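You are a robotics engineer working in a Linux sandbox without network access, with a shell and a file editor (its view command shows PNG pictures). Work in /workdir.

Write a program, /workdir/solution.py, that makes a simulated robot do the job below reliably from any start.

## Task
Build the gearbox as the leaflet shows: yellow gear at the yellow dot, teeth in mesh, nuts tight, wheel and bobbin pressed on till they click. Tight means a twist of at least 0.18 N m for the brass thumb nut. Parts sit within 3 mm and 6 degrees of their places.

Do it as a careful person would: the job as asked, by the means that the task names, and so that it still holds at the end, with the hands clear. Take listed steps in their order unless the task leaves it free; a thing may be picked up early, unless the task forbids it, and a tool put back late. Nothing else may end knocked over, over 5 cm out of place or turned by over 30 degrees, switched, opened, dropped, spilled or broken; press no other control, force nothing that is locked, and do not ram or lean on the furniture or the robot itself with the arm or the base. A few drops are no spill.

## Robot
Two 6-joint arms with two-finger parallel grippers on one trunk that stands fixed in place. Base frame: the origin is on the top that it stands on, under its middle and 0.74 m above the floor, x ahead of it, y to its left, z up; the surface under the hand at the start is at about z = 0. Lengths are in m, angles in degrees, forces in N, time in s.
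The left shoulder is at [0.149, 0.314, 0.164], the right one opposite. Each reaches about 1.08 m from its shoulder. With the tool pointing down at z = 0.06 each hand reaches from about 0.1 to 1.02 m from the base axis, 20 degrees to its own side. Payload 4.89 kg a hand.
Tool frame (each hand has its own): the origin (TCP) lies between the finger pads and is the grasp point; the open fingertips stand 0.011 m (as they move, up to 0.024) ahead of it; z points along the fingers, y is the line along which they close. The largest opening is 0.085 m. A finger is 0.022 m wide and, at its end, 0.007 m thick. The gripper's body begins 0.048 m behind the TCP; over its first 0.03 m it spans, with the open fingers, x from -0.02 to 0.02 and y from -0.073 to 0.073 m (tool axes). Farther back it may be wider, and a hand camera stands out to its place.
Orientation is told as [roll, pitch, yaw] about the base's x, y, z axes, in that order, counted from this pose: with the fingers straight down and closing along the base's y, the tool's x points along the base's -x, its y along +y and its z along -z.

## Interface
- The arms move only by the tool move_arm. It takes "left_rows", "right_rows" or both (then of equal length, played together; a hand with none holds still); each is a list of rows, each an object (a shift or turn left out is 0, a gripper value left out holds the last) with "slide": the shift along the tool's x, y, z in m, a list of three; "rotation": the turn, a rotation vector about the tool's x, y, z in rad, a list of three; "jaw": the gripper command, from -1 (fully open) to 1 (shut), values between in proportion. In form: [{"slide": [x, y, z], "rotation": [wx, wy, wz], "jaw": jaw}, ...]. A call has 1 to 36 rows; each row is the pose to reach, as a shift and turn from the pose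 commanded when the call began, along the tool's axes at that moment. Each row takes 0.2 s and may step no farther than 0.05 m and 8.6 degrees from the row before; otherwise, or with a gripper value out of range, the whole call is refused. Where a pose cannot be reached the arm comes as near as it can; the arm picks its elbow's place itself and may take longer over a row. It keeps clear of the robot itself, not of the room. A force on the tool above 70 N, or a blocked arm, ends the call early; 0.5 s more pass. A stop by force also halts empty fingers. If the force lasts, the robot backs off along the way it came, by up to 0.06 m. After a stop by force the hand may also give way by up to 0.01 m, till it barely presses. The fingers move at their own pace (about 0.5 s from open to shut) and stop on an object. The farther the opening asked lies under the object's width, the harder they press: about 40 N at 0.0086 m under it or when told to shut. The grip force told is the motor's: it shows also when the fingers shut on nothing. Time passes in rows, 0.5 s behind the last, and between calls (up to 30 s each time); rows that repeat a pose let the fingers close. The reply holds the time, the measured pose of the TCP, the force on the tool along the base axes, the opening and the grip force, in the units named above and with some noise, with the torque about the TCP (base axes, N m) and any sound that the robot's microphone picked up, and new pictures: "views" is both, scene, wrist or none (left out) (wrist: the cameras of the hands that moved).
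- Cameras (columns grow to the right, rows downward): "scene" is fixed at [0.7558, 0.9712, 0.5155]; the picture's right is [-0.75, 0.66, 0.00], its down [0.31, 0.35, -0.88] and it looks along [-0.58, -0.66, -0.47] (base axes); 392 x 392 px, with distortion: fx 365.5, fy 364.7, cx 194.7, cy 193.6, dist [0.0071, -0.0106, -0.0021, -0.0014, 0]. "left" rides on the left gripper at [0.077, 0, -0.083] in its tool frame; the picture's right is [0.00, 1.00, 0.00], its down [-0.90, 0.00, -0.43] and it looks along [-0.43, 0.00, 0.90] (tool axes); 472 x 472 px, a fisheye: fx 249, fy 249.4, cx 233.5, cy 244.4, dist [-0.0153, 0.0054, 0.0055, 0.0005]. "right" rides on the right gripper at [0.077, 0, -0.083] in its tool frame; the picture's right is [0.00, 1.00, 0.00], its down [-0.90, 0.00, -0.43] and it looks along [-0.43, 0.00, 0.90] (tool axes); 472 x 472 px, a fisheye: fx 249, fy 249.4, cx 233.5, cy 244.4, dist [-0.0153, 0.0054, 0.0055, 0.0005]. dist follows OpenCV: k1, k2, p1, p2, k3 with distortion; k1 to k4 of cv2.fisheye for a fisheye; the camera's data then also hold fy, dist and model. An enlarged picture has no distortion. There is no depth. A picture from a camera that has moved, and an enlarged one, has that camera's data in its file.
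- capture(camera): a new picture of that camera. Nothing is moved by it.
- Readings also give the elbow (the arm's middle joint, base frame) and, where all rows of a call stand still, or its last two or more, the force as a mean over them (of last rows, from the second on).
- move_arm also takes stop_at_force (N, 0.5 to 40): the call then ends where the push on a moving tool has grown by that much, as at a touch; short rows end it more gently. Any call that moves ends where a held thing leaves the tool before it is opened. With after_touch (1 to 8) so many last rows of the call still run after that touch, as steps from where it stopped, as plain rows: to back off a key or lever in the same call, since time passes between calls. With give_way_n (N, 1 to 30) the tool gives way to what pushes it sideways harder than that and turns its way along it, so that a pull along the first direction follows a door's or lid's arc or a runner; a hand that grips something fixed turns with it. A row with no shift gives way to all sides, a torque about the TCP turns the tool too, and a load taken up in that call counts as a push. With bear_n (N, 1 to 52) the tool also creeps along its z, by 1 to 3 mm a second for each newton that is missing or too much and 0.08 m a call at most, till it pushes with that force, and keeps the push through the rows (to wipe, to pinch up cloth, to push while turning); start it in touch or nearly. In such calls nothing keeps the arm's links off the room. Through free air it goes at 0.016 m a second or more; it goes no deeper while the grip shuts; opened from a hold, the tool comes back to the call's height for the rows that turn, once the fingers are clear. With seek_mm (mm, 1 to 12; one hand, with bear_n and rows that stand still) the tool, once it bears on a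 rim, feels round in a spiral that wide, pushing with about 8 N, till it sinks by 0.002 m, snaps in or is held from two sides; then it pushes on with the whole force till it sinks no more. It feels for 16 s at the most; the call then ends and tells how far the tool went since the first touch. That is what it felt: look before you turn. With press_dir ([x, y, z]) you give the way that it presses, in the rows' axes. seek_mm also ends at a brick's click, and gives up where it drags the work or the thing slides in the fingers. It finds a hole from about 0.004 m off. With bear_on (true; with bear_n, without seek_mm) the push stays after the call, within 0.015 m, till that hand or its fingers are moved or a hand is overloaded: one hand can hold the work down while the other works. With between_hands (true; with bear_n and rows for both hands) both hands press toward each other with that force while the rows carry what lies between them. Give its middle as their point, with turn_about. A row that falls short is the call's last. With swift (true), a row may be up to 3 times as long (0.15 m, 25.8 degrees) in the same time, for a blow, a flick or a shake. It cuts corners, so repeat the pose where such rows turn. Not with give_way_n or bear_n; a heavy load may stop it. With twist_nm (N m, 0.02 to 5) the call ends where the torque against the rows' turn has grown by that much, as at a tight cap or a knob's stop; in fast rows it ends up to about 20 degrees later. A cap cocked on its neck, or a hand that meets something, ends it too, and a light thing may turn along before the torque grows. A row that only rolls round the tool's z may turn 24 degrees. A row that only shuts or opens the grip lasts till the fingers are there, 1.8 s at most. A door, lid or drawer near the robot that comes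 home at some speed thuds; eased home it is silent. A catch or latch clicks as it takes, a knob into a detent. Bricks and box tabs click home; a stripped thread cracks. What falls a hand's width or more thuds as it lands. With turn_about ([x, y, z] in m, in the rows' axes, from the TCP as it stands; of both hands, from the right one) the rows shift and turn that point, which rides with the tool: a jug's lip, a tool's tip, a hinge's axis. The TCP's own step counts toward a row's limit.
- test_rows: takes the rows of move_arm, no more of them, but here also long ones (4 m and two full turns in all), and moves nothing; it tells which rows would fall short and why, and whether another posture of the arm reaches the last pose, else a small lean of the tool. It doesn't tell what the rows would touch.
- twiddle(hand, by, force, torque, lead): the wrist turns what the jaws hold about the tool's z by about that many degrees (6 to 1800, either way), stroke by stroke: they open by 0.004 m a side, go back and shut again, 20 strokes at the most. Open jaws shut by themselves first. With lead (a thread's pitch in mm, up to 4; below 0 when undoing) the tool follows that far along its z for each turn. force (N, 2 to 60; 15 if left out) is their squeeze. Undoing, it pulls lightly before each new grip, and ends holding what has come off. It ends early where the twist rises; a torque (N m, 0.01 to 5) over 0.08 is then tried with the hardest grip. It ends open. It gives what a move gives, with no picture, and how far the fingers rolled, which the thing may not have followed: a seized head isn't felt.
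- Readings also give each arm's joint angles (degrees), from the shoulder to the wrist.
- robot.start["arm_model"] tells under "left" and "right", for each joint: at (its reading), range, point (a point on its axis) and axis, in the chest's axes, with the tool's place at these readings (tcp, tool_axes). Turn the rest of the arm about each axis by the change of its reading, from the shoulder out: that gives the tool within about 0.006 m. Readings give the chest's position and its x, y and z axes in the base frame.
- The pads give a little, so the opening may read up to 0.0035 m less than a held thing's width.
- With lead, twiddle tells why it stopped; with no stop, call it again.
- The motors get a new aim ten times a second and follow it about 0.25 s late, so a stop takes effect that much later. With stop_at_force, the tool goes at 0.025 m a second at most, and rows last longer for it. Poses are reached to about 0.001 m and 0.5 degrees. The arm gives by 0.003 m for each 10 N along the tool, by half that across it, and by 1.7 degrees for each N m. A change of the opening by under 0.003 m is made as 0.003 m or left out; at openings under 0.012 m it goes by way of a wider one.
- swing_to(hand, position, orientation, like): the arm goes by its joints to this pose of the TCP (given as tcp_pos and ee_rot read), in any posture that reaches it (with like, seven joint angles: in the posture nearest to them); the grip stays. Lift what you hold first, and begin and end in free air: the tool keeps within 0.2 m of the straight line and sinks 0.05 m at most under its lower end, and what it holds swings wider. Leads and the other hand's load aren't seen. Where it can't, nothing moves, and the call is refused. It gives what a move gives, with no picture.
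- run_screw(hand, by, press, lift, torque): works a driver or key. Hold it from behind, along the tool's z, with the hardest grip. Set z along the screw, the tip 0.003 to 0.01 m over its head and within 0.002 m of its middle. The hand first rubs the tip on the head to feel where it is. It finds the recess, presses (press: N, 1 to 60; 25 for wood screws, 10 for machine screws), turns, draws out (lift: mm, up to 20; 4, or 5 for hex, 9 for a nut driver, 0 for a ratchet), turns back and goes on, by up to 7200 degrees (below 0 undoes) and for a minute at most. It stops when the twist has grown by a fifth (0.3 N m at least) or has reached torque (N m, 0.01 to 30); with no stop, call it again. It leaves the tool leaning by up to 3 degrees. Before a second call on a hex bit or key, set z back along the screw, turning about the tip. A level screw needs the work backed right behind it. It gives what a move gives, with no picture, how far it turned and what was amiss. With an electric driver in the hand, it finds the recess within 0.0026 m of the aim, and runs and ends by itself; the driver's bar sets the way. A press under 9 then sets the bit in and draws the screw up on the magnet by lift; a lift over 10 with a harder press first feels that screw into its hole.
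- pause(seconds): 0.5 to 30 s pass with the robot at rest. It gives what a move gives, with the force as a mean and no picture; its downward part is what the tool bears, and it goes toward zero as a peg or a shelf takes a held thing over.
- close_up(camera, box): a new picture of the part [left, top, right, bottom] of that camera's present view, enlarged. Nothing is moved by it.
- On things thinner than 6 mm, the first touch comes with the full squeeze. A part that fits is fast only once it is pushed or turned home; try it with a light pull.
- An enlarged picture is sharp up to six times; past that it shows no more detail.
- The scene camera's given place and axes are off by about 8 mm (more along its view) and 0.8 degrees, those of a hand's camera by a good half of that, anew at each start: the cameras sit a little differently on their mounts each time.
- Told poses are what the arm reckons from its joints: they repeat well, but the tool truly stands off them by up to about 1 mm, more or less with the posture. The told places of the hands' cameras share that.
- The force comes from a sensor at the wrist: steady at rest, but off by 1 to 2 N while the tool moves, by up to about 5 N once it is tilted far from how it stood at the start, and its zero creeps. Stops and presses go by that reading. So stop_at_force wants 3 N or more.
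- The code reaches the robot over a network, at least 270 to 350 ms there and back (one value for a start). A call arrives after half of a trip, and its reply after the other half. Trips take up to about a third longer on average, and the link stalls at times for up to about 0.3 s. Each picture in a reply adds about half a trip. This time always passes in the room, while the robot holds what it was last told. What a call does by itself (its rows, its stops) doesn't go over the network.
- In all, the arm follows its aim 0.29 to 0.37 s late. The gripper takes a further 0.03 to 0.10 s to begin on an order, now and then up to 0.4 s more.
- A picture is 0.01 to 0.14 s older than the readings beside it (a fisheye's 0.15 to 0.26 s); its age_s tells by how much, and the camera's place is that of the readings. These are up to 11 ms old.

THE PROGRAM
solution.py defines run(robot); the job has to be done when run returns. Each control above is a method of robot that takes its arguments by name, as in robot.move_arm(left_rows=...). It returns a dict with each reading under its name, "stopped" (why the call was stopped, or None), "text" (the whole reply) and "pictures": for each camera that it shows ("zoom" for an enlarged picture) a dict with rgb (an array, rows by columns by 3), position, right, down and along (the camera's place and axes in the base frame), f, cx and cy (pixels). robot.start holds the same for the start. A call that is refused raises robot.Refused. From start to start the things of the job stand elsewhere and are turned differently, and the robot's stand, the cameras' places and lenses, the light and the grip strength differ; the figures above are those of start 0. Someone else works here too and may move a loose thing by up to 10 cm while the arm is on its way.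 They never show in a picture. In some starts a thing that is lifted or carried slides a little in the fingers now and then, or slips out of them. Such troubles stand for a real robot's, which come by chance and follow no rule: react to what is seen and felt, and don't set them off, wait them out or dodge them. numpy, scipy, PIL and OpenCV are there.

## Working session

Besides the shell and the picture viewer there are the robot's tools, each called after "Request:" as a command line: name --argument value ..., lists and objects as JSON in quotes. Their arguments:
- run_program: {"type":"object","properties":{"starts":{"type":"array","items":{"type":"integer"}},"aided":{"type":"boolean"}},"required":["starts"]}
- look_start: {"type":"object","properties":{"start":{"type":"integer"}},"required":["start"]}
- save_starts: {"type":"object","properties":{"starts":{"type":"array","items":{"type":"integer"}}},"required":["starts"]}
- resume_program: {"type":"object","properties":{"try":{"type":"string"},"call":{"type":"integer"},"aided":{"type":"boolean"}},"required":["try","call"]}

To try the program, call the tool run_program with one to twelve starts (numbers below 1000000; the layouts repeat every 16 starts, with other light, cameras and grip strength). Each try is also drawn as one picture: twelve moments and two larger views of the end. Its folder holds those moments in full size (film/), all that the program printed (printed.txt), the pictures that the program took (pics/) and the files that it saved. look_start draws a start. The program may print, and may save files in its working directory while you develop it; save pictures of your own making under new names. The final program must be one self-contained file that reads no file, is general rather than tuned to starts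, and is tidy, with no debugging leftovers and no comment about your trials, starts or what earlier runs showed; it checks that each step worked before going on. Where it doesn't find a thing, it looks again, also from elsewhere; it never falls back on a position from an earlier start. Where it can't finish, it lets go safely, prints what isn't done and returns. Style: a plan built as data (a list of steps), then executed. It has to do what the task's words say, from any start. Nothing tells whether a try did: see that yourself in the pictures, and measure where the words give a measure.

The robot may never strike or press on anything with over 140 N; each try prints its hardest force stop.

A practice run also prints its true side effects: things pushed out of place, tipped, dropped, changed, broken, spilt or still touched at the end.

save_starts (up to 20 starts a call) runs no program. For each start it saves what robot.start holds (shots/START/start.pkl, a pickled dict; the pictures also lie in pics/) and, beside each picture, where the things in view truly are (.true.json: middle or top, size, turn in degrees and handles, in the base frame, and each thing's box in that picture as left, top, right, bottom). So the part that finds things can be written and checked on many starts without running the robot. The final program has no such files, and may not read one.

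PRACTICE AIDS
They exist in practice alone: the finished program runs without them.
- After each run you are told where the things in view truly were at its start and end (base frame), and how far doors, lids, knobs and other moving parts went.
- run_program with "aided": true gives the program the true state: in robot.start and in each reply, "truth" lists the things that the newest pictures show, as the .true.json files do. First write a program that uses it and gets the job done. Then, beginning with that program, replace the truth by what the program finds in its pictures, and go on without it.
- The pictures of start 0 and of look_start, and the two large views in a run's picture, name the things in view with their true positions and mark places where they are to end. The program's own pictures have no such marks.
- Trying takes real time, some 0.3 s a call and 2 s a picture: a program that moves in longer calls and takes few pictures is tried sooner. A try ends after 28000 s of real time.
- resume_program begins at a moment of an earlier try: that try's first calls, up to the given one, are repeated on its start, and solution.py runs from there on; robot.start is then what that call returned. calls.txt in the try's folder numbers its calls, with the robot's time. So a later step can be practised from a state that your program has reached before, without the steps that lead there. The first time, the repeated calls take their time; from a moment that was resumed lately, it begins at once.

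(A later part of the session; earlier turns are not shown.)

```bash
cd /workdir && cat src/a_geometry.py src/b_kit.py src/c_vision.py
```

```text
"""Builds the gearbox kit as its leaflet shows.

The job is the list PLAN; class Job carries it out with the arm that stands nearest to the kit.
Parts are found in the hand camera's pictures by their colours and measured by fitting their
outlines. Lengths are in mm, angles in degrees, forces in N; poses are 4 x 4 matrices.
"""
import contextlib
import itertools
from collections import namedtuple

import cv2
import numpy as np
from scipy.spatial import ConvexHull
from scipy.spatial.transform import Rotation


class Trouble(Exception):
    """Something did not go as planned; the message says what."""


# ------------------------------------------------------------------------------------ geometry

UP = np.array([0.0, 0.0, 1.0])
FINGERS_DOWN = np.diag([-1.0, 1.0, -1.0])


def turn(axes, degrees):
    return Rotation.from_euler(axes, degrees, degrees=True).as_matrix()


def pose(position=(0, 0, 0), rotation=np.eye(3)):
    position, rotation = np.asarray(position, float), np.asarray(rotation)
    frame = np.zeros(np.broadcast_shapes(position.shape[:-1], rotation.shape[:-2]) + (4, 4))
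    frame[..., :3, :3], frame[..., :3, 3], frame[..., 3, 3] = rotation, position, 1
    return frame


def nudge(six):
    """The pose made of a shift and a rotation vector."""
    return pose(six[:3], Rotation.from_rotvec(six[3:], degrees=True).as_matrix())


def part_way(start, end, share):
    """The pose that lies this share of the straight way from one pose to another."""
    step = inverse(start) @ end
    return start @ nudge(share * np.r_[step[:3, 3], Rotation.from_matrix(step[:3, :3]).as_rotvec(degrees=True)])


def inverse(frame):
    return np.linalg.inv(frame)


def carry(frame, points):
    """Points given in a frame, as the frame's parent sees them."""
    return np.asarray(points, float) @ frame[:3, :3].T + frame[:3, 3]


def carry_each(frames, points):
    return np.einsum('nij,kj->nki', frames[:, :3, :3], points) + frames[:, None, :3, 3]


def lowest(frames, points, radii=0):
    """The height of the lowest of these points, or balls, given in each of the frames."""
    return (frames[..., 2, :3] @ points.T - radii).min(-1) + frames[..., 2, 3]


def spun(degrees, axis='z'):
    """Poses turned about one axis by each of these angles."""
    return pose(rotation=turn(axis, np.reshape(degrees, (-1, 1))).reshape(np.shape(degrees) + (3, 3)))


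def combined(*choices):
    """Every product of one pose from each of the arrays."""
    frames = np.eye(4)[None]
    for choice in choices:
        frames = (frames[:, None] @ choice.reshape(1, -1, 4, 4)).reshape(-1, 4, 4)
    return frames


def raised(frame, height):
    return pose(np.multiply.outer(height, UP)) @ frame


def backed(tool, distance):
    return tool @ pose(-distance * UP)


def facings(yaws, pitches=0):
    """The tool with its fingers down, at each yaw and pitch; a pitch over 0 lifts the camera's side."""
    return combined(spun(yaws), pose(rotation=FINGERS_DOWN), spun(pitches, 'y'))


def lean_of(axis):
    """The shortest turn that takes the upright to this direction."""
    return Rotation.from_rotvec(unit(np.cross(UP, axis) + [1e-9, 0, 0]) * between(UP, axis), degrees=True)


def dot(a, b):
    return (a * b).sum(-1)


def length(vector):
    return np.linalg.norm(vector, axis=-1)


def unit(vector):
    return vector / np.maximum(length(vector), 1e-9)[..., None]


def wrap(degrees):
    return (degrees + 180) % 360 - 180


def heading(vector):
    return np.degrees(np.arctan2(vector[..., 1], vector[..., 0]))


def compass(degrees):
    angle = np.radians(degrees)
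    return np.stack([np.cos(angle), np.sin(angle), 0 * angle], -1)


def between(a, b):
    return np.degrees(np.arccos(np.clip(dot(unit(a), unit(b)), -1, 1)))


def tilt_of(frame):
    return between(frame[..., :3, 2], UP)


def apart(a, b):
    """How far two poses lie apart: (distance, angle)."""
    cosine = (dot(a[..., :3, :3], b[..., :3, :3]).sum(-1) - 1) / 2
    return length(a[..., :3, 3] - b[..., :3, 3]), np.degrees(np.arccos(np.clip(cosine, -1, 1)))


def off_line(points, start, end):
    """How far points lie from the stretch between start and end."""
    share = np.clip(dot(points - start, end - start) / dot(end - start, end - start), 0, 1)
    return length(points - start - share[..., None] * (end - start))


def grid(xs, ys, z=0.0):
    x, y = np.meshgrid(xs, ys)
    return np.stack([x, y, np.full(x.shape, float(z))], -1)


# -------------------------------------------------------------------------------------- shapes

def circle(radius):
    count = int(np.clip(4 * radius, 16, 48))
    return radius * compass(np.arange(count) * 360 / count)[:, :2]


def oblong(half_x, half_y):
    return np.array([[half_x, half_y], [-half_x, half_y], [-half_x, -half_y], [half_x, -half_y]], float)


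def toothed(count, first, flank):
    """A gear's outline with a tooth at the angle `first`; flank lists a tooth's (radius, half width)."""
    tooth = np.array([(r, -w) for r, w in flank] + list(flank[::-1]))
    return np.vstack([tooth @ turn('z', first + 360 * k / count)[:2, :2].T for k in range(count)])


def rim(corners, z, at=(0, 0)):
    """Points along a level polygon, and its direction at each of them."""
    points, ways = [], []
    for a, b in zip(corners, np.roll(corners, -1, 0)):
        count = int(np.ceil(length(b - a) / 3))
        points += [[*(at + a + (b - a) * (k + 0.5) / count), z] for k in range(count)]
        ways += [[*unit(b - a), 0]] * count
    return np.array(points), np.array(ways)


class Prism:
    """An upright prism whose outline runs anticlockwise round the point `at`."""

    def __init__(self, corners, low, high, at=(0, 0)):
        self.corners = corners[np.argsort(heading(corners))]
        self.low, self.high, self.at = low, high, np.array(at, float)
        self.radius = length(corners).max()
        self.angles = heading(self.corners)
        self.normals = unit(np.roll(self.corners, -1, 0) - self.corners)[:, ::-1] * [1, -1]
        self.offsets = dot(self.normals, self.corners)
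        self.box = np.array([[*(self.at + corners.min(0)), low], [*(self.at + corners.max(0)), high]])
        self.vertices = np.vstack([np.c_[self.corners + self.at, np.full(len(corners), z)] for z in (low, high)])

    def distance(self, points):
        """How far points lie outside the prism; teeth count as a full round."""
        beyond = np.abs(points - self.box.mean(0)) - (self.box[1] - self.box[0]) / 2
        if len(self.corners) > 4:
            beyond = np.stack([length(points[..., :2] - self.at) - self.radius, beyond[..., 2]], -1)
        return length(np.maximum(beyond, 0)) + np.minimum(beyond.max(-1), 0)

    def flanks(self, eye):
        """Points on the upright lines where the side turns away from the eye."""
        seen = self.normals @ (eye[:2] - self.at) > self.offsets
        corners = self.corners[seen != np.roll(seen, 1)] + self.at
        count = int((self.high - self.low) / 2.5)
        heights = self.low + (np.arange(count) + 0.5) * (self.high - self.low) / max(count, 1)
        return np.c_[np.repeat(corners, count, 0), np.tile(heights, len(corners))]

    def hides(self, points, eye):
        """Which points the prism hides from the eye."""
        way = unit(eye - points) + 1e-9
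        crossings = (self.box[:, None] + [[[0.1]], [[-0.1]]] - points) / way
        enter = np.maximum(crossings.min(0).max(1), 1.2)
        leave = np.minimum(crossings.max(0).min(1), length(eye - points))
        hidden = enter < leave
        steps = enter[hidden, None] + (leave - enter)[hidden, None] * np.linspace(0.02, 0.98, 9)
        probes = points[hidden, None, :2] + steps[..., None] * way[hidden, None, :2] - self.at
        side = np.searchsorted(self.angles, heading(probes)) - 1
        hidden[hidden] = (dot(probes, self.normals[side]) < self.offsets[side] - 0.1).any(1)
        return hidden


class Shape:
    """A body made of prisms, with round marks (x, y, z, radius) such as the mouths of holes."""

    def __init__(self, prisms, marks=()):
        self.prisms = prisms
        rims = [rim(p.corners, z, p.at) for p in prisms for z in (p.low, p.high)]
        rims += [rim(circle(radius), z, np.array([x, y])) for x, y, z, radius in marks]
        self.points, self.ways = (np.vstack(column) for column in zip(*rims))
        corners = np.vstack([p.vertices for p in prisms])
        self.vertices = corners[ConvexHull(corners).vertices]

    def distance(self, points):
        return np.min([prism.distance(points) for prism in self.prisms], 0)

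    def hides(self, points, eye):
        return np.any([prism.hides(points, eye) for prism in self.prisms], 0)

    def edges(self, eye, most):
        """The edges that the eye sees: so many points on them at most, and their directions there."""
        flanks = np.vstack([prism.flanks(eye) for prism in self.prisms])
        points = np.vstack([self.points, flanks])
        ways = np.vstack([self.ways, np.tile(UP, (len(flanks), 1))])
        chosen = np.arange(len(points)) * 0.618034 % 1 < most / len(points)
        points, ways = points[chosen], ways[chosen]
        seen = ~self.hides(points, eye) & (length(np.cross(ways, unit(eye - points))) > 0.25)
        return points[seen], ways[seen]


def drum(radius, low, high, at=(0, 0)):
    return Prism(circle(radius), low, high, at)


def block(half_x, half_y, low, high, at=(0, 0)):
    return Prism(oblong(half_x, half_y), low, high, at)


# A shape at a pose.
Thing = namedtuple('Thing', 'shape pose')

# ------------------------------------------------------------------------------------- the kit

BOARD_HALF = (310, 110)
BOARD_TOP = 14
PLATE_TOP = 30
BASE_ON_BOARD = (0, -35)
RACK_ON_BOARD = (-230, 70)
RACK_HOLES = [(x, 70, 0) for x in (-275, -230, -185)]
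BAR_ON_BOARD = (0, 70)
BOARD = Shape([block(*BOARD_HALF, -20, BOARD_TOP)])
RACK = Shape([block(60, 14, 0, 30, RACK_ON_BOARD)])
LEVELS = (0, BOARD_TOP, 18, 26, PLATE_TOP)  # table, board, floor of the rack, rest of the bar, plate
LEAFLET = Shape([block(350, 70, -80, 310, (0, 70))])  # the room in which it may stand, leaning back
LEAFLET_ON_BOARD = pose((0, 120, 0), turn('x', -29))

# The gearbox's frame: the origin lies in the middle of the plate's top, the yellow dot toward -x.
INPUT, MIDDLE, OUTPUT = -52.5, -7.5, 37.5
STUDS = (-100, 100)
DOT = (-78, -25.9, 0)
BASE = Shape([block(114, 38, -16, 0)] + [drum(9, 0, 38.5, (x, 0)) for x in STUDS]
             + [drum(3, 38.5, 59.5, (x, 0)) for x in STUDS],
             [(x, 0, -0.5, 5.15) for x in (INPUT, MIDDLE, OUTPUT)] + [(*DOT, 5.05)])

BIG_WHEEL = toothed(20, 9, [(26.2, 2.3), (29.5, 2.1), (32.3, 1.0)])
PINION = toothed(10, 0, [(11.3, 2.0), (14.5, 2.3), (17.4, 0.8)])


class Part(Shape):
    """A kind of part. Its frame has the origin in the middle of its foot and z along its axis.

    band    where the fingers may take it: width, lowest and highest point
    tips    the height of the fingertips in the straight grip from above
    rights  the lean from which it sinks back onto its foot by itself
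    slant   the largest angle between its axis and the fingers with which it is fitted
    period  the least turn about the axis that leaves it as it was; 0 if it is round
    even    whether either end may be its foot
    rests   the other leans at which it can be put down
    """

    def __init__(self, name, colour, height, prisms, marks, band, tips, rights,
                 slant=30, period=0, even=False, rests=()):
        super().__init__(prisms, marks)
        self.name, self.colour, self.height, self.band, self.tips = name, colour, height, band, tips
        self.rights, self.slant, self.period, self.even, self.rests = rights, slant, period, even, rests
        self.width = band[0]
        self.middle = height / 2 * UP
        self.extent = length(self.vertices - self.middle).max()


def bore(*heights, radius=5.2):
    return [(0, 0, z, radius) for z in heights]


AXLE = Part('steel axle', 'steel', 60, [drum(5, 1, 59)], bore(0, 60, radius=4.1),
            band=(10, 34, 60), tips=38, rights=0, slant=62, even=True, rests=(90,))
SPACER = Part('white spacer', 'white', 12, [drum(9, 0.3, 11.7)], bore(0.7, 11.3),
              band=(18, 0, 12), tips=2.5, rights=25, even=True)
BLUE = Part('blue double gear', 'blue', 26,
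            [Prism(BIG_WHEEL, 0.7, 9.7), Prism(PINION, 9.7, 23), drum(8.2, 23, 25.7)], bore(0.8, 25.4),
            band=(34, 11, 24), tips=12.5, rights=15, period=36)
RED = Part('large red gear', 'red', 47, [Prism(BIG_WHEEL, 0.5, 9.5), drum(9, 9.5, 46.2)], bore(0.8, 46.2),
           band=(18, 23, 47), tips=25, rights=15, period=18)
YELLOW = Part('small yellow gear', 'yellow', 59, [Prism(PINION, 0.5, 9.5), drum(9, 9.5, 58.3)], bore(0.8, 58.2),
              band=(18, 33, 59), tips=35, rights=5, period=36)
BAR = Part('teal bridge bar', 'teal', 8, [block(114, 16, 0, 8)],
           [(x, 0, 7, radius) for x, radius in
            ((STUDS[0], 3.5), (INPUT, 9.3), (MIDDLE, 5.3), (OUTPUT, 9.3), (STUDS[1], 3.5))],
           band=(32, 0, 8), tips=-3, rights=3, period=360)
NUT = Part('brass thumb nut', 'yellow', 16, [drum(7.5, 0.5, 5), drum(13.1, 5.5, 15.3)],
           bore(0, 16, radius=4.2) + bore(5, 16, radius=12.2),
           band=(26, 5, 16), tips=4, rights=10, slant=3, rests=(44, 90))
WHEEL = Part('black hand wheel', 'black', 18, [drum(17.1, 0.3, 17.2)], bore(0.8, radius=9.2),
             band=(34, 0, 18), tips=3, rights=20, rests=(90,))
BOBBIN = Part('green bobbin', 'green', 30, [drum(19, 0.3, 2.6), drum(13, 2.6, 27.4), drum(19, 27.4, 29.6)],
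              bore(0.8, radius=9.2), band=(38, 0, 30), tips=1.5, rights=15, rests=(90,))

# One step fits one part at x in the gearbox's frame. Its foot first meets the gearbox at the height
# `mouth` and slides down to `rest`; the method of Job named in `finish` takes it on to `seat`.
Step = namedtuple('Step', 'label part x mouth rest seat finish')

PLAN = [
    Step('axle at the yellow dot', AXLE, INPUT, 0, -12, -12, None),
    Step('middle axle', AXLE, MIDDLE, 0, -12, -12, None),
    Step('far axle', AXLE, OUTPUT, 0, -12, -12, None),
    Step('spacer on the far axle', SPACER, OUTPUT, 48, 0, 0, None),
    Step('blue gear on the middle axle', BLUE, MIDDLE, 48, 0, 0, None),
    Step('red gear in mesh on the far axle', RED, OUTPUT, 48, 12, 12, None),
    Step('yellow gear in mesh at the yellow dot', YELLOW, INPUT, 48, 0, 0, None),
    Step('spacer on the blue gear', SPACER, MIDDLE, 48, 26, 26, None),
    Step('bridge bar on the posts', BAR, 0, 60, 38.7, 38.7, None),
    Step('nut tight at the yellow dot', NUT, STUDS[0], 60, 52.7, 47, 'tighten'),
    Step('far nut tight', NUT, STUDS[1], 60, 52.7, 47, 'tighten'),
    Step('bobbin clicked onto the red gear', BOBBIN, OUTPUT, 59, 50.2, 49, 'press_home'),
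    Step('hand wheel clicked onto the yellow gear', WHEEL, INPUT, 59, 50.2, 49, 'press_home'),
]
PARTS = list(dict.fromkeys(step.part for step in PLAN))
TIGHT = 0.18  # N m


def middle_of(thing):
    return carry(thing.pose, thing.shape.middle)


# ------------------------------------------------------------------------------------ the hand

PAD_HALF_WIDTH = 11
PAD_LENGTH = 36
PITCHES = np.arange(-60, 71, 5)


def tip_reach(gap):
    """How far the fingertips stand ahead of the TCP at an opening."""
    return np.interp(gap, [0, 17, 30, 42.5, 55, 68.4, 85], [24, 24.2, 23.6, 22.1, 20, 16.7, 10.8])


def hand_shape(gap):
    """What the hand's camera sees of the hand, in the tool's frame."""
    tip = tip_reach(gap)
    prisms = [block(21, 40, -80, -46)]
    for side in (-1, 1):
        prisms.append(block(12, 7.5, tip - 40, tip + 1.5, (0, side * (gap / 2 + 7.5))))
        prisms.append(block(20, 30, -80, tip - 38, (0, side * (gap / 2 + 31))))
    return Shape(prisms)


def hand_balls(gap):
    """The hand as balls (x, y, z, radius) in the tool's frame, with a margin on all but the fingers."""
    tip, half = tip_reach(gap), gap / 2
    balls = [(0, 0, -115, 43), (0, 0, -150, 43), (0, 0, -195, 46), (80, 0, -93, 28), (55, 0, -108, 14)]
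    for side in (-1, 1):
        for back, thick in ((0, 7), (7, 13.5), (19, 13.5), (31, 13.5)):
            balls += [(x * PAD_HALF_WIDTH, side * (half + y), tip - back, 0) for x in (-1, 0, 1) for y in (0, thick)]
        balls += [(x, side * (half + y), tip - 48, 14) for x in (-5, 5) for y in (4, 19)]
        balls += [(0, side * (half / 2 + 39), tip / 2 - 60, 18), (0, side * 60, -72, 18),
                  (0, side * 15, -68, 24), (-57, side * 15, -78, 5), (-57, side * 15, -122, 5)]
    return np.array(balls, float)

# -------------------------------------------------------------------------------------- vision

class Camera:
    """What is known of a hand's camera: its pose in the tool's frame, and its colour cast."""

    def __init__(self, picture, tool):
        axes = Rotation.from_matrix(np.column_stack([picture['right'], picture['down'], picture['along']]))
        self.mount = inverse(tool) @ pose(1000 * np.asarray(picture['position']), axes.as_matrix())
        self.gains = np.ones(3, np.float32)


class View:
    """A picture of a hand's camera, taken with the tool at `tool` and opened to `gap`."""

    def __init__(self, picture, camera, tool, gap):
        self.camera, self.tool, self.gap = camera, tool, gap
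        self.rgb = picture['rgb'].astype(np.float32)
        self.focal = np.array([picture['f'], picture.get('fy', picture['f'])])
        self.centre = np.array([picture['cx'], picture['cy']])
        self.fisheye = picture['dist'] if picture.get('model') == 'fisheye' else None
        self.hand = hand_shape(gap)
        self.slope_maps = {}

    @property
    def frame(self):
        return self.tool @ self.camera.mount

    @property
    def eye(self):
        return self.frame[:3, 3]

    def project(self, points, frame=None):
        local = carry(inverse(self.frame if frame is None else frame), points)
        if self.fisheye is None:
            return self.centre + self.focal * local[..., :2] / np.maximum(local[..., 2:], 1)
        angle = np.arctan2(length(local[..., :2]), local[..., 2])
        bent = angle * (1 + sum(k * angle ** (2 * i + 2) for i, k in enumerate(self.fisheye)))
        return self.centre + self.focal * unit(local[..., :2]) * bent[..., None]

    def scale(self, point):
        """Pixels to the mm at a point."""
        return self.focal[0] / (length(point - self.eye) if self.fisheye is not None
                                else max(dot(point - self.eye, self.frame[:3, 2]), 1))

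    def sees(self, points, others=()):
        """Which points lie in the picture, hidden neither by the hand nor by the other things."""
        pixels = self.project(points)
        seen = ((pixels > 3) & (pixels < np.array(self.rgb.shape[1::-1]) - 4)).all(1)
        seen &= between(points - self.eye, self.frame[:3, 2]) < 56
        for shape, frame in [Thing(self.hand, self.tool), *others]:
            seen[seen] = ~shape.hides(carry(inverse(frame), points[seen]), carry(inverse(frame), self.eye))
        return seen

    def colours(self, points):
        """The colours at a 2-d array of points, freed from the camera's cast."""
        return sample(self.rgb, self.project(points)) * self.camera.gains

    def slopes(self, blur):
        """The colour steps toward the right and downward, at a blur in pixels."""
        blur = max(1.0, round(2 * blur) / 2)
        if blur not in self.slope_maps:
            smooth = cv2.GaussianBlur(self.rgb, (0, 0), blur) * float(2.5 * np.hypot(blur, 1) / 8)
            self.slope_maps[blur] = [cv2.Sobel(smooth, cv2.CV_32F, *order) for order in ((1, 0), (0, 1))]
        return self.slope_maps[blur]

    def edges(self, shape, frame, others=(), most=2000):
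        """A shape's edges in this picture: its points, their pixels and the normals there."""
        points, ways = shape.edges(carry(inverse(frame), self.eye), most)
        seen = self.sees(carry(frame, points), others)
        points, ways = points[seen], ways[seen]
        pixels = self.project(carry(frame, points))
        return points, pixels, unit(self.project(carry(frame, points + 0.2 * ways)) - pixels)[:, ::-1] * [1, -1]


def sample(image, pixels):
    pixels = pixels.astype(np.float32)
    return cv2.remap(image, pixels[..., 0], pixels[..., 1], cv2.INTER_LINEAR, borderMode=cv2.BORDER_REPLICATE)


def firmness(step):
    """How surely a colour step of this size is an edge, from 0 to 1."""
    return step ** 2 / (step ** 2 + 14.0 ** 2)


Match = namedtuple('Match', 'view points pixels normals weights scale')


def match_edges(view, shape, frame, reach, others=()):
    """For each point on the shape's edges, the best edge in the picture within `reach` mm across it."""
    points, pixels, normals = view.edges(shape, frame, others)
    scale = view.scale(frame[:3, 3])
    if not len(points):
        return Match(view, points, pixels, normals, np.zeros(0), scale)
    offsets = np.linspace(-1, 1, 25) * max(reach * scale, 2)
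    probes = pixels[:, None] + offsets[None, :, None] * normals[:, None]
    right, down = (sample(slope, probes) for slope in view.slopes(reach * scale / 6))
    across = length(right * normals[:, None, :1] + down * normals[:, None, 1:])
    along = length(right * normals[:, None, 1:] - down * normals[:, None, :1])
    peaks = (across[:, 1:-1] > across[:, :-2]) & (across[:, 1:-1] >= across[:, 2:])
    merit = peaks * np.maximum(across - along, 0)[:, 1:-1]
    best = (np.sqrt(merit) * (1 - 0.6 * (offsets[1:-1] / offsets[-1]) ** 2)).argmax(1)
    rows = np.arange(len(points))
    before, peak, after = (across[rows, best + k] for k in range(3))
    fine = np.clip(0.5 * (before - after) / np.minimum(before - 2 * peak + after, -1e-6), -1, 1)
    shift = offsets[best + 1] + fine * (offsets[1] - offsets[0])
    return Match(view, points, pixels + shift[:, None] * normals, normals, firmness(merit[rows, best]), scale)


def misfits(match, frame, mount=None):
    """How far, in mm, the shape at this pose lies beside the matched edges."""
    camera = match.view.frame if mount is None else match.view.tool @ mount
    return dot(match.view.project(carry(frame, match.points), camera) - match.pixels, match.normals) / match.scale


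def settle(errors, values, weights, spread):
    """Robust least squares: the values that make errors(values) small, each held near 0 to about 1."""
    weights = weights * min(1.0, 60 / max(weights.sum(), 1)) / 0.25 ** 2
    for _ in range(4):
        now = errors(values)
        slopes = np.column_stack([errors(values + 1e-3 * row) - now for row in np.eye(len(values))]) / 1e-3
        weighted = slopes.T * weights / (1 + (now / spread) ** 2)
        values = values - np.linalg.solve(weighted @ slopes + np.eye(len(values)), weighted @ now + values)
    return values


Fit = namedtuple('Fit', 'pose support')


def fit_pose(views, shape, guess, slack, others=(), about=None, reaches=(2.0, 1.4, 1.0, 0.7)):
    """Fits a shape's edges to the pictures. `slack` tells how far it may shift along and turn about
    the axes of the frame `about`, or else its own. Support is the share of its edges that are found."""
    about = guess if about is None else about
    relative = inverse(about) @ guess
    slack = np.array(slack, float)
    free = np.flatnonzero(slack)

    def placed(values):
        six = np.zeros(6)
        six[free] = values * slack[free]
        return about @ nudge(six) @ relative

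    def errors(values):
        frame = placed(values)
        return np.concatenate([misfits(match, frame) for match in matches])

    found = np.zeros(len(free))
    for reach in reaches:
        matches = [match_edges(view, shape, placed(found), reach, others) for view in views]
        weights = np.concatenate([match.weights for match in matches])
        if len(weights) < 12:
            return Fit(guess, 0.0)
        found = settle(errors, found, weights, reach / 3)
    return Fit(placed(found), float(np.mean(weights * np.exp(-(errors(found) / 0.5) ** 2))))


def search_poses(views, shape, guesses, shifts, grain, others=()):
    """Tries each guessed pose at each shift, `grain` mm apart, and gives the fits, the best first."""
    middle = guesses[0][:3, 3]
    ways = compass(np.arange(12) * 15.0)[:, :2].astype(np.float32)
    scores = np.zeros((len(guesses), len(shifts)))
    for view in views:
        scale = view.scale(middle)
        right, down = view.slopes(grain * scale / 4)
        steps = np.array([length(right * x + down * y) for x, y in ways])
        size = 2 * int(grain * scale / 3) + 1
        maps = np.array([cv2.dilate(layer, np.ones((size, size), np.uint8))
                         for layer in firmness(np.maximum(steps - 1.5 * np.roll(steps, 6, 0), 0) / 2)])
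        maps[:, [0, -1]] = maps[:, :, [0, -1]] = 0
        moves = view.project(middle + shifts) - view.project(middle)
        in_the_way = [other for other in others if not view.sees(carry(guesses[0], shape.points), [other]).all()]
        for row, guess in zip(scores, guesses):
            _, pixels, normals = view.edges(shape, guess, in_the_way, 240)
            u, v = np.clip(np.rint(pixels + moves[:, None]).astype(int), 0, len(maps[0]) - 1).T
            row += maps[np.rint(heading(normals) / 15).astype(int)[:, None] % 12, v, u].sum(0) / (len(u) + 10)
    fits = [Fit(pose(shifts[row.argmax()]) @ guess, row.max() / len(views)) for row, guess in zip(scores, guesses)]
    return sorted(fits, key=lambda fit: -fit.support)


def level_shifts(extent, step):
    line = np.arange(-extent, extent + step / 2, step)
    shifts = grid(line, line).reshape(-1, 3)
    return shifts[length(shifts) <= extent + step / 2]


def ramp(value, low, high):
    return np.clip((value - low) / (high - low), 0, 1)


def likeness(rgb, colour):
    """How much each pixel looks like a part of this colour, from 0 to 1."""
    r, g, b = np.moveaxis(rgb + 6, -1, 0)
    if colour == 'red':
        return ramp(r / np.maximum(g, b), 1.6, 2.0)
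    if colour == 'blue':
        return ramp(b / r, 1.5, 1.9) * ramp(b / g, 1.2, 1.4)
    if colour == 'green':
        return ramp(g / np.maximum(r, b), 1.2, 1.35)
    if colour == 'teal':
        return ramp(np.minimum(g, b) / r, 1.3, 1.7) * ramp(g / b, 0.8, 0.9) * ramp(b / g, 0.75, 0.85)
    if colour == 'yellow':
        glare = ramp(g, 220, 240) * ramp(g / b, 1.1, 1.25)
        return np.maximum(ramp(g / b, 1.7, 2.2), glare) * ramp(g / r, 0.45, 0.55) * ramp(r / g, 0.9, 1.0)
    greyness = np.minimum(np.minimum(r, g), b) / np.maximum(np.maximum(r, g), b)
    return ramp(greyness, 0.78, 0.88) if colour == 'white' else ramp(greyness, 0.72, 0.84)


def humps(image, span):
    """How far each pixel rises above all straight lines through it that are `span` pixels long."""
    levels = []
    for way in compass(np.arange(0, 180, 15))[:, :2]:
        line = np.zeros((span + 1, span + 1), np.uint8)
        x, y = np.rint(span / 2 * (1 + np.outer(np.linspace(-1, 1, 2 * span), way))).astype(int).T
        line[y, x] = 1
        levels.append(cv2.morphologyEx(image, cv2.MORPH_OPEN, line))
    return image - np.max(levels, 0)


def find_board(views):
    """The kit board's pose, and how well its pattern of wood, grey and teal fits there."""
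    cell = 5.0
    points = grid(np.arange(-150, 950, cell), np.arange(-950, 950, cell), 20)
    total, count = np.zeros((2,) + points.shape[:2], np.float32)
    for view in views:
        seen = view.sees(points.reshape(-1, 3)).reshape(count.shape)
        weight = seen / length(points - view.eye) ** 6
        r, _, b = np.moveaxis(view.colours(points) + 6, -1, 0)
        total += weight * np.clip((r - b) / (r + b), -0.2, 0.28) * 1e16
        count += weight * 1e16
    seen = (count > 0).astype(np.float32)
    warmth = total / np.maximum(count, 1e-9)
    line = np.arange(-76, 77) * cell
    best = Fit(np.eye(4), 0.0)
    for yaw in np.arange(0, 360, 2.5):
        local = (grid(line, line) @ turn('z', yaw))[..., :2]

        def patch(centre, half):
            return (np.abs(local - centre) < half).all(-1).astype(np.float32)

        def summed(image, kernel):
            return cv2.filter2D(image, -1, kernel, borderType=cv2.BORDER_CONSTANT)

        window = patch((0, 0), np.add(BOARD_HALF, 35))
        pattern = (patch((0, 0), BOARD_HALF) - patch(BASE_ON_BOARD, (114, 38))
                   - patch(RACK_ON_BOARD, (60, 14)) - 1.5 * patch(BAR_ON_BOARD, (114, 16)))
        n = summed(seen, window) + 1
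        sum_p, sum_w = summed(seen, pattern), summed(warmth, window)
        spread = (summed(seen, pattern ** 2) - sum_p ** 2 / n) * (summed(warmth ** 2, window) - sum_w ** 2 / n)
        score = (summed(warmth, pattern) - sum_p * sum_w / n) / np.sqrt(np.maximum(spread, 1) * window.sum() / n)
        at = np.unravel_index(score.argmax(), score.shape)
        if score[at] > best.support:
            best = Fit(pose(points[at] * [1, 1, 0], turn('z', yaw)), float(score[at]))
    return best


def calibrate(views, poses, others):
    """Corrects the camera's mount so that the poses at which the views show the base become one."""
    camera, told = views[0].camera, views[0].camera.mount
    slack = np.array([5, 5, 9, 0.6, 0.6, 0.6, 30, 30, 0.5, 0, 0, 5])
    guess = pose([*poses[0][:2, 3], PLATE_TOP], turn('z', heading(poses[0][:3, 0])))

    def errors(values):
        mount, base = told @ nudge((values * slack)[:6]), guess @ nudge((values * slack)[6:])
        return np.concatenate([misfits(match, base, mount) for match in matches])

    found = np.zeros(12)
    for reach, spread in ((1.0, 10), (1.0, 1), (1.0, 0.4), (0.7, 0.3)):
        matches = [match_edges(view, BASE, frame, reach, others) for view, frame in zip(views, poses)]
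        weights = np.concatenate([match.weights for match in matches])
        found = settle(errors, found, weights, spread)
        camera.mount = told @ nudge((found * slack)[:6])
        poses = [guess @ nudge((found * slack)[6:])] * len(views)
    return Fit(poses[0], float(np.mean(weights * np.exp(-(errors(found) / 0.5) ** 2))))
```

```bash
cd /workdir && cat src/d_arm.py
```

```text
# ------------------------------------------------------------------------------- room and arms

TRUNK = [Thing(Shape([block(100, 56, 0, 110, (-15, 0))]), pose()),
         Thing(Shape([drum(35, 0, 850)]), pose((-10, 0, 100), turn('y', -12.7)))]
COLUMN = Shape([drum(76, -164, 66)])


class Room:
    """What is known of the things round the robot."""

    def __init__(self):
        self.fixed = list(TRUNK)
        self.board = None
        self.base = None
        self.loose = []
        self.fitted = {}

    def things(self, but=None):
        things = self.fixed + self.loose
        if self.board is not None:
            things += [Thing(BOARD, self.board), Thing(RACK, self.board), Thing(LEAFLET, self.board @ LEAFLET_ON_BOARD)]
        if self.base is not None:
            things += [Thing(BASE, self.base)] + self.fitted_things(but)
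        return things

    def fitted_things(self, but=None):
        return [Thing(step.part, self.base @ place) for step, place in self.fitted.items() if step is not but]

    def shift_board(self, shift):
        """Notes that the board has moved, and with it all that it bears."""
        def borne(thing):
            return self.ground(middle_of(thing)) > self.board[2, 3] + BOARD_TOP / 2

        self.loose = [Thing(thing.shape, shift @ thing.pose) if borne(thing) else thing for thing in self.loose]
        self.board, self.base = shift @ self.board, shift @ self.base

    def forget(self, thing):
        self.loose = [other for other in self.loose if other is not thing]

    def ground(self, points):
        """The height of the top on which a thing at each of these places would lie."""
        heights = np.full(points.shape[:-1], self.board[2, 3])
        for shape, frame in [(BOARD, self.board), (RACK, self.board), (BASE, self.base)] + self.fitted_things():
            local = carry(inverse(frame), points)
            for prism in (prism for prism in shape.prisms if prism.radius > 15):
                local[..., 2] = prism.box[:, 2].mean()
                heights = np.maximum(heights, np.where(prism.distance(local) < 0, frame[2, 3] + prism.high, -np.inf))
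        return heights

    def sunk(self, points):
        """How deep the deepest of these points would lie in the table or the board."""
        local = carry(inverse(self.board), points)
        return -min(local[:, 2].min(), BOARD.distance(local).min())

    def clearance(self, centres, radii, yielding=()):
        """For each row of balls, how far it stays from the table and from the things on it,
        of which the `yielding` ones may be eased aside a little."""
        free = centres[..., 2] - (0 if self.board is None else self.board[2, 3])
        for thing in self.things():
            give = 9 * any(thing is other for other in yielding)
            free = np.minimum(free, thing.shape.distance(carry(inverse(thing.pose), centres)) + give)
        return (free - radii).min(-1)


class Arm:
    """One arm with its hand and camera."""

    WRIST, WRIST_LINK, SIDEWAYS, UPPER_ARM, FOREARM = 242, 100, 134, 425, 392
    ROW_TURN = 7.5

    def __init__(self, robot, side, room):
        self.robot, self.side, self.room = robot, side, room
        self.reading = dict(robot.start)
        self.foot = 1000 * np.add(robot.start['chest position'], robot.start['arm_model'][side]['point'][0])
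        self.outward = np.sign(self.foot[1])
        self.camera = Camera(robot.start['pictures'][side], self.tool)
        self.first_view = View(robot.start['pictures'][side], self.camera, self.tool, self.gap)
        self.aim = self.tool
        self.load = None
        self.shunned = []
        self.clicks = 0
        self.tare = self.upward_force
        room.fixed.append(Thing(COLUMN, pose(self.foot)))

    # Readings

    @property
    def tool(self):
        return pose(1000 * np.array(self.reading[self.side + '_tcp_pos']),
                    turn('xyz', self.reading[self.side + '_ee_rot']) @ FINGERS_DOWN)

    @property
    def gap(self):
        return 1000 * self.reading[self.side + '_finger_gap']

    @property
    def upward_force(self):
        return self.reading[self.side + '_force'][2]

    @property
    def held(self):
        """The part in the hand, where it is in the room."""
        return Thing(self.load.shape, self.tool @ self.load.pose)

    def hang(self):
        """How far the fingertips or the load stand ahead of the TCP."""
        ahead = carry(self.load.pose, self.load.shape.vertices)[:, 2].max() if self.load else 0
        return max(ahead, tip_reach(self.gap))

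    def fits(self, part):
        """Whether the opening is that of a grip on this part."""
        return -4.5 < self.gap - part.width < 2.5

    def call(self, control, **arguments):
        try:
            reply = getattr(self.robot, control)(**arguments)
        except self.robot.Refused as refusal:
            raise Trouble(f'{control} was refused: {refusal}')
        self.reading.update(reply)
        self.clicks += any(sound in str(reply.get('heard')) for sound in ('snap', 'click'))
        if self.load and ('left the tool' in (reply.get('stopped') or '') or self.gap < 4):
            name, self.load = self.load.shape.name, None
            raise Trouble(f'the {name} slipped out of the fingers')
        return reply

    # What the arm can do

    def swing(self, tools):
        """The heading of the plane in which the arm folds, and how far out in it the wrist lies."""
        wrist = backed(tools, self.WRIST)[..., :3, 3] - self.foot
        out = np.sqrt(np.maximum(length(wrist[..., :2]) ** 2 - self.SIDEWAYS ** 2, 0))
        return wrap(heading(wrist) + self.outward * np.degrees(np.arctan2(self.SIDEWAYS, out))), out

    def posture(self, tools):
        """For each pose: how much the joints have to spare, the roll of the wrist, and points on the links."""
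        swing, out = self.swing(tools)
        ahead, aside = compass(swing), -self.outward * compass(swing + 90)
        link = unit(self.outward * np.cross(aside, tools[:, :3, 2]))
        wrist = backed(tools, self.WRIST)[:, :3, 3]
        knuckle = wrist - self.WRIST_LINK * link
        far, high = dot(knuckle - self.foot, ahead), knuckle[:, 2] - self.foot[2]
        span = np.hypot(far, high)
        rise = np.arctan2(high, far) + np.arccos(np.clip(
            (span ** 2 + self.UPPER_ARM ** 2 - self.FOREARM ** 2) / (2 * self.UPPER_ARM * span), -1, 1))
        elbow = self.foot + self.UPPER_ARM * (np.cos(rise)[:, None] * ahead + np.sin(rise)[:, None] * UP)
        roll = np.degrees(np.arctan2(-dot(tools[:, :3, 1], link), -dot(tools[:, :3, 0], link)))
        spare = [out - 50, span - 162, 795 - span, 140 - np.degrees(rise), 165 - np.abs(swing), 168 - np.abs(roll)]
        forearm = knuckle - 127 * aside
        links = np.stack([wrist, knuckle, (knuckle + forearm) / 2, forearm, 0.75 * forearm + 0.25 * elbow], 1)
        bones = [(self.foot * [1, 1, 0], self.foot, 65), (self.foot, self.foot + 138 * aside[:, None], 60),
                 (self.foot + 138 * aside[:, None], (elbow + 138 * aside)[:, None], 55)]
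        hand = hand_balls(60)
        balls = np.concatenate([carry_each(tools, hand[:, :3]), links], 1)
        radii = np.r_[hand[:, 3], 50, 45, 45, 45, 40]
        spare += [(off_line(balls, start, end) - radii - radius).min(1) - 30 for start, end, radius in bones]
        return np.min(spare, 0), roll, links

    def clearance(self, tools, gap=None, laden=True, yielding=(), strain=0):
        """How far hand, load and wrist stay from everything at each pose; below 0 where it is out of reach."""
        balls = hand_balls(self.gap if gap is None else gap)
        if laden and self.load:
            outline = self.load.shape.points[::1 + len(self.load.shape.points) // 60]
            balls = np.vstack([balls, np.c_[carry(self.load.pose, outline), np.zeros(len(outline))]])
        spare, _, links = self.posture(tools)
        allowed = spare > -strain
        centres = np.concatenate([carry_each(tools[allowed], balls[:, :3]), links[allowed]], 1)
        free = np.full(len(tools), -100.0)
        free[allowed] = self.room.clearance(centres, np.r_[balls[:, 3], [60] * links.shape[1]], yielding)
        return free

    def effort(self, tools):
        """What it costs to go to each pose: the way there, and much more if the like has failed before."""
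        rolls = self.posture(np.concatenate([self.tool[None], tools]))[1]
        cost = apart(tools, self.tool)[0] / 5 + np.abs(rolls[1:] - rolls[0]) + tilt_of(tools @ spun(180, 'x'))
        for failed in self.shunned:
            distance, angle = apart(tools, failed)
            cost += 1000 * ((distance < 25) & (angle < 35))
        return cost

    # Routes

    def polar(self, tool):
        """A pose in the terms in which the arm moves best: swing, reach, height, lean and roll."""
        swing, out = self.swing(tool)
        rotation = turn('z', -swing) @ tool[:3, :3] @ FINGERS_DOWN
        lean = lean_of(rotation[:, 2])
        return np.array([swing, out, tool[2, 3], *lean.as_rotvec()[:2], heading(lean.inv().apply(rotation[:, 0]))])

    def from_polar(self, rows):
        swing, out, height, lean_x, lean_y, roll = rows.T
        lean = pose(rotation=Rotation.from_rotvec(np.c_[lean_x, lean_y, 0 * roll]).as_matrix())
        tools = spun(swing) @ lean @ facings(roll)
        wrist = self.foot + out[:, None] * compass(swing) - self.outward * self.SIDEWAYS * compass(swing + 90)
        tools[:, :3, 3] = wrist + self.WRIST * tools[:, :3, 2]
        tools[:, 2, 3] = height
        return tools

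    def in_rows(self, path, pace):
        """Thins a finely drawn path out to the poses of rows."""
        distance, angle = apart(path[1:], path[:-1])
        cost = np.cumsum(np.maximum(distance / pace, angle / self.ROW_TURN))
        marks = np.linspace(0, cost[-1], int(np.ceil(cost[-1] - 0.01)) + 1)[1:]
        return path[1:][np.minimum(np.searchsorted(cost, marks), len(cost) - 1)]

    def route(self, goal):
        """A free way to the goal, or None: up, across and down; if need be upright or drawn in on the way."""
        def free(tools):
            return self.clearance(tools, strain=strain).min()

        start, end = self.polar(self.aim), self.polar(goal)
        strain = 3 - min(self.posture(self.aim[None])[0][0], 0)
        margin = np.clip(free(np.array([self.aim, goal])) - 1, -50, 10)
        for upright, height in itertools.product(([], [1], [2], [1, 2]), (85, 110, 140, 190, 250, 320)):
            corners = np.array([start, start, end, end])
            corners[1:3, 2] = np.maximum(corners[1:3, 2], self.hang() + height)
            corners[upright, 3:5] = 0
            up, across, down = (np.linspace(a, b, 961) for a, b in zip(corners, corners[1:]))
            up, down = self.from_polar(up), self.from_polar(down)
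            if free(np.r_[up[::40], down[::40]]) < margin:
                continue
            bow = np.outer(np.sin(np.linspace(0, np.pi, len(across))), (0, 1, 0, 0, 0, 0))
            for way in (self.from_polar(across - drawn_in * bow) for drawn_in in (0, 70, 140, -70)):
                rolls = self.posture(np.r_[up, way, down][::16])[1]
                if np.abs(np.diff(rolls)).max() < 90 and free(way[::16]) > 14:
                    return np.concatenate([self.in_rows(up, 30), self.in_rows(way, 42), self.in_rows(down, 20)])
        return None

    # Moves

    def play(self, poses, gap=None, **options):
        """Takes the tool through these poses, a row each, and gives the last reply."""
        for first in range(0, len(poses), 20):
            steps = inverse(self.aim) @ poses[first:first + 20]
            rows = [{'slide': list(step[:3, 3] / 1000), 'rotation': list(Rotation.from_matrix(step[:3, :3]).as_rotvec())}
                    for step in steps]
            if gap is not None:
                rows[0]['jaw'] = float(np.clip(1 - gap / 42.5, -1, 1))
            reply = self.call('move_arm', **{self.side + '_rows': rows}, **options)
            self.aim = self.aim @ steps[-1]
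            if reply['stopped'] or 'bear_n' in options or apart(self.aim, self.tool)[0] > 4:
                self.aim = self.tool
                break
        return reply

    def line(self, goal, pace):
        """The poses on the straight way to the goal, `pace` mm apart."""
        distance, angle = apart(self.aim, goal)
        count = int(max(distance / pace, angle / self.ROW_TURN)) + 1
        return np.array([part_way(self.aim, goal, (k + 1) / count) for k in range(count)])

    def arrive(self, poses, gap=None):
        """Plays the poses, lets the tool settle and makes sure that it got there."""
        stopped = self.play(np.concatenate([poses, poses[-1:]]), gap)['stopped']
        distance, angle = apart(self.tool, poses[-1])
        if stopped or distance > 4 or angle > 3:
            self.shunned.append(poses[-1])
            raise Trouble(f'a move did not arrive ({stopped or "it fell short"})')
        # The tool scatters round the commanded pose, so its readings on average tell where that is.
        self.aim = part_way(self.aim, self.tool, 0.3)
        self.tare = self.upward_force

    def move(self, goal, pace=25):
        self.arrive(self.line(goal, pace))

    def travel(self, goals, costs, gap=None):
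        """Goes to the cheapest of the goals to which there is a free way, and tells which that was."""
        for index in np.argsort(costs)[:25]:
            route = self.route(goals[index]) if np.isfinite(costs[index]) else None
            if route is not None:
                self.arrive(np.concatenate([route, goals[index][None]]), gap)
                return index
        raise Trouble('there is no free way to where the hand is needed')

    def feel(self, goal, force, pace=4):
        """Goes straight toward the goal till the tool meets this force; tells whether it did."""
        return bool(self.play(self.line(goal, pace), stop_at_force=force)['stopped'])

    def work_in(self):
        """Bears down, then feels round in ever wider spirals, till the load sinks in; tells whether it did."""
        start, down = self.tool, [float(-part) for part in self.aim[2, :3]]
        for options in ({'bear_n': 13}, {'bear_n': 9, 'seek_mm': 2.5}, {'bear_n': 9, 'seek_mm': 5}):
            self.play(np.array([self.aim] * 6), press_dir=down, **options)
            if self.tool[2, 3] < start[2, 3] - 4:
                return True
            self.play(np.array([raised(start, 3)] * 3))
        return False

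    def set_gap(self, gap):
        self.play(self.aim[None], gap)

    def weigh(self):
        """Lifts the load a little; if more than a loose part comes along, puts it back."""
        start = self.aim
        self.play(raised(start, np.array([2, 4, 4, 4])))
        if self.tare - self.upward_force > 3.5:
            self.play(self.line(start, 2))
            name, self.load = self.load.shape.name, None
            raise Trouble(f'the {name} does not come free')

    def rise(self, height):
        """Goes straight up, if need be, till fingertips and load are at least this high."""
        self.aim = self.tool
        if self.load:
            self.weigh()
        lack = height - (self.aim[2, 3] - self.hang())
        if lack > 1:
            self.move(raised(self.aim, lack), 15)

    def park(self):
        goals = pose(self.foot * [1, 1, 0] + (340, self.outward * 130, 350)) @ facings(np.arange(-90, 91, 30))
        self.travel(goals, self.effort(goals))

    # Pictures

    def look_from(self, point, distance, yaw=None, pitch=0, unlike=()):
        """Aims the camera at a point: if it can, with this yaw and pitch and not as the views `unlike` did."""
        goals = pose(point) @ facings(np.arange(0, 360, 15) + (yaw or 0), (-20, 0, 12, 25, 40))
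        goals = goals @ pose(-carry(self.camera.mount, distance * UP))
        eyes = (goals @ self.camera.mount)[:, :3, 3]
        costs = np.where(self.clearance(goals) > 15, 0, np.inf)
        if yaw is not None:
            costs += 10 * apart(goals, facings(yaw, pitch)[0])[1]
        for view in unlike:
            costs += 30 * np.maximum(36 - between(eyes - point, view.eye - point), 0)
        for _ in range(3):
            with contextlib.suppress(Trouble):
                return self.travel(goals, costs + self.effort(goals))
        raise Trouble('the camera cannot be brought to where it is needed')

    def wide_view(self):
        picture = self.call('capture', camera=self.side)['pictures'][self.side]
        return View(picture, self.camera, self.tool, self.gap)

    def close_view(self, point, radius):
        """An enlarged picture of what lies within this radius of a point."""
        frame = self.tool @ self.camera.mount
        side = len(self.first_view.rgb) - 1
        half = int(np.clip(self.first_view.focal[0] * np.arctan2(radius, length(point - frame[:3, 3])), 40, 190))
        u, v = (int(value) for value in np.clip(self.first_view.project(point, frame), half, side - half))
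        reply = self.call('close_up', camera=self.side, box=[u - half, v - half, u + half, v + half])
        return View(reply['pictures']['zoom'], self.camera, self.tool, self.gap)
```

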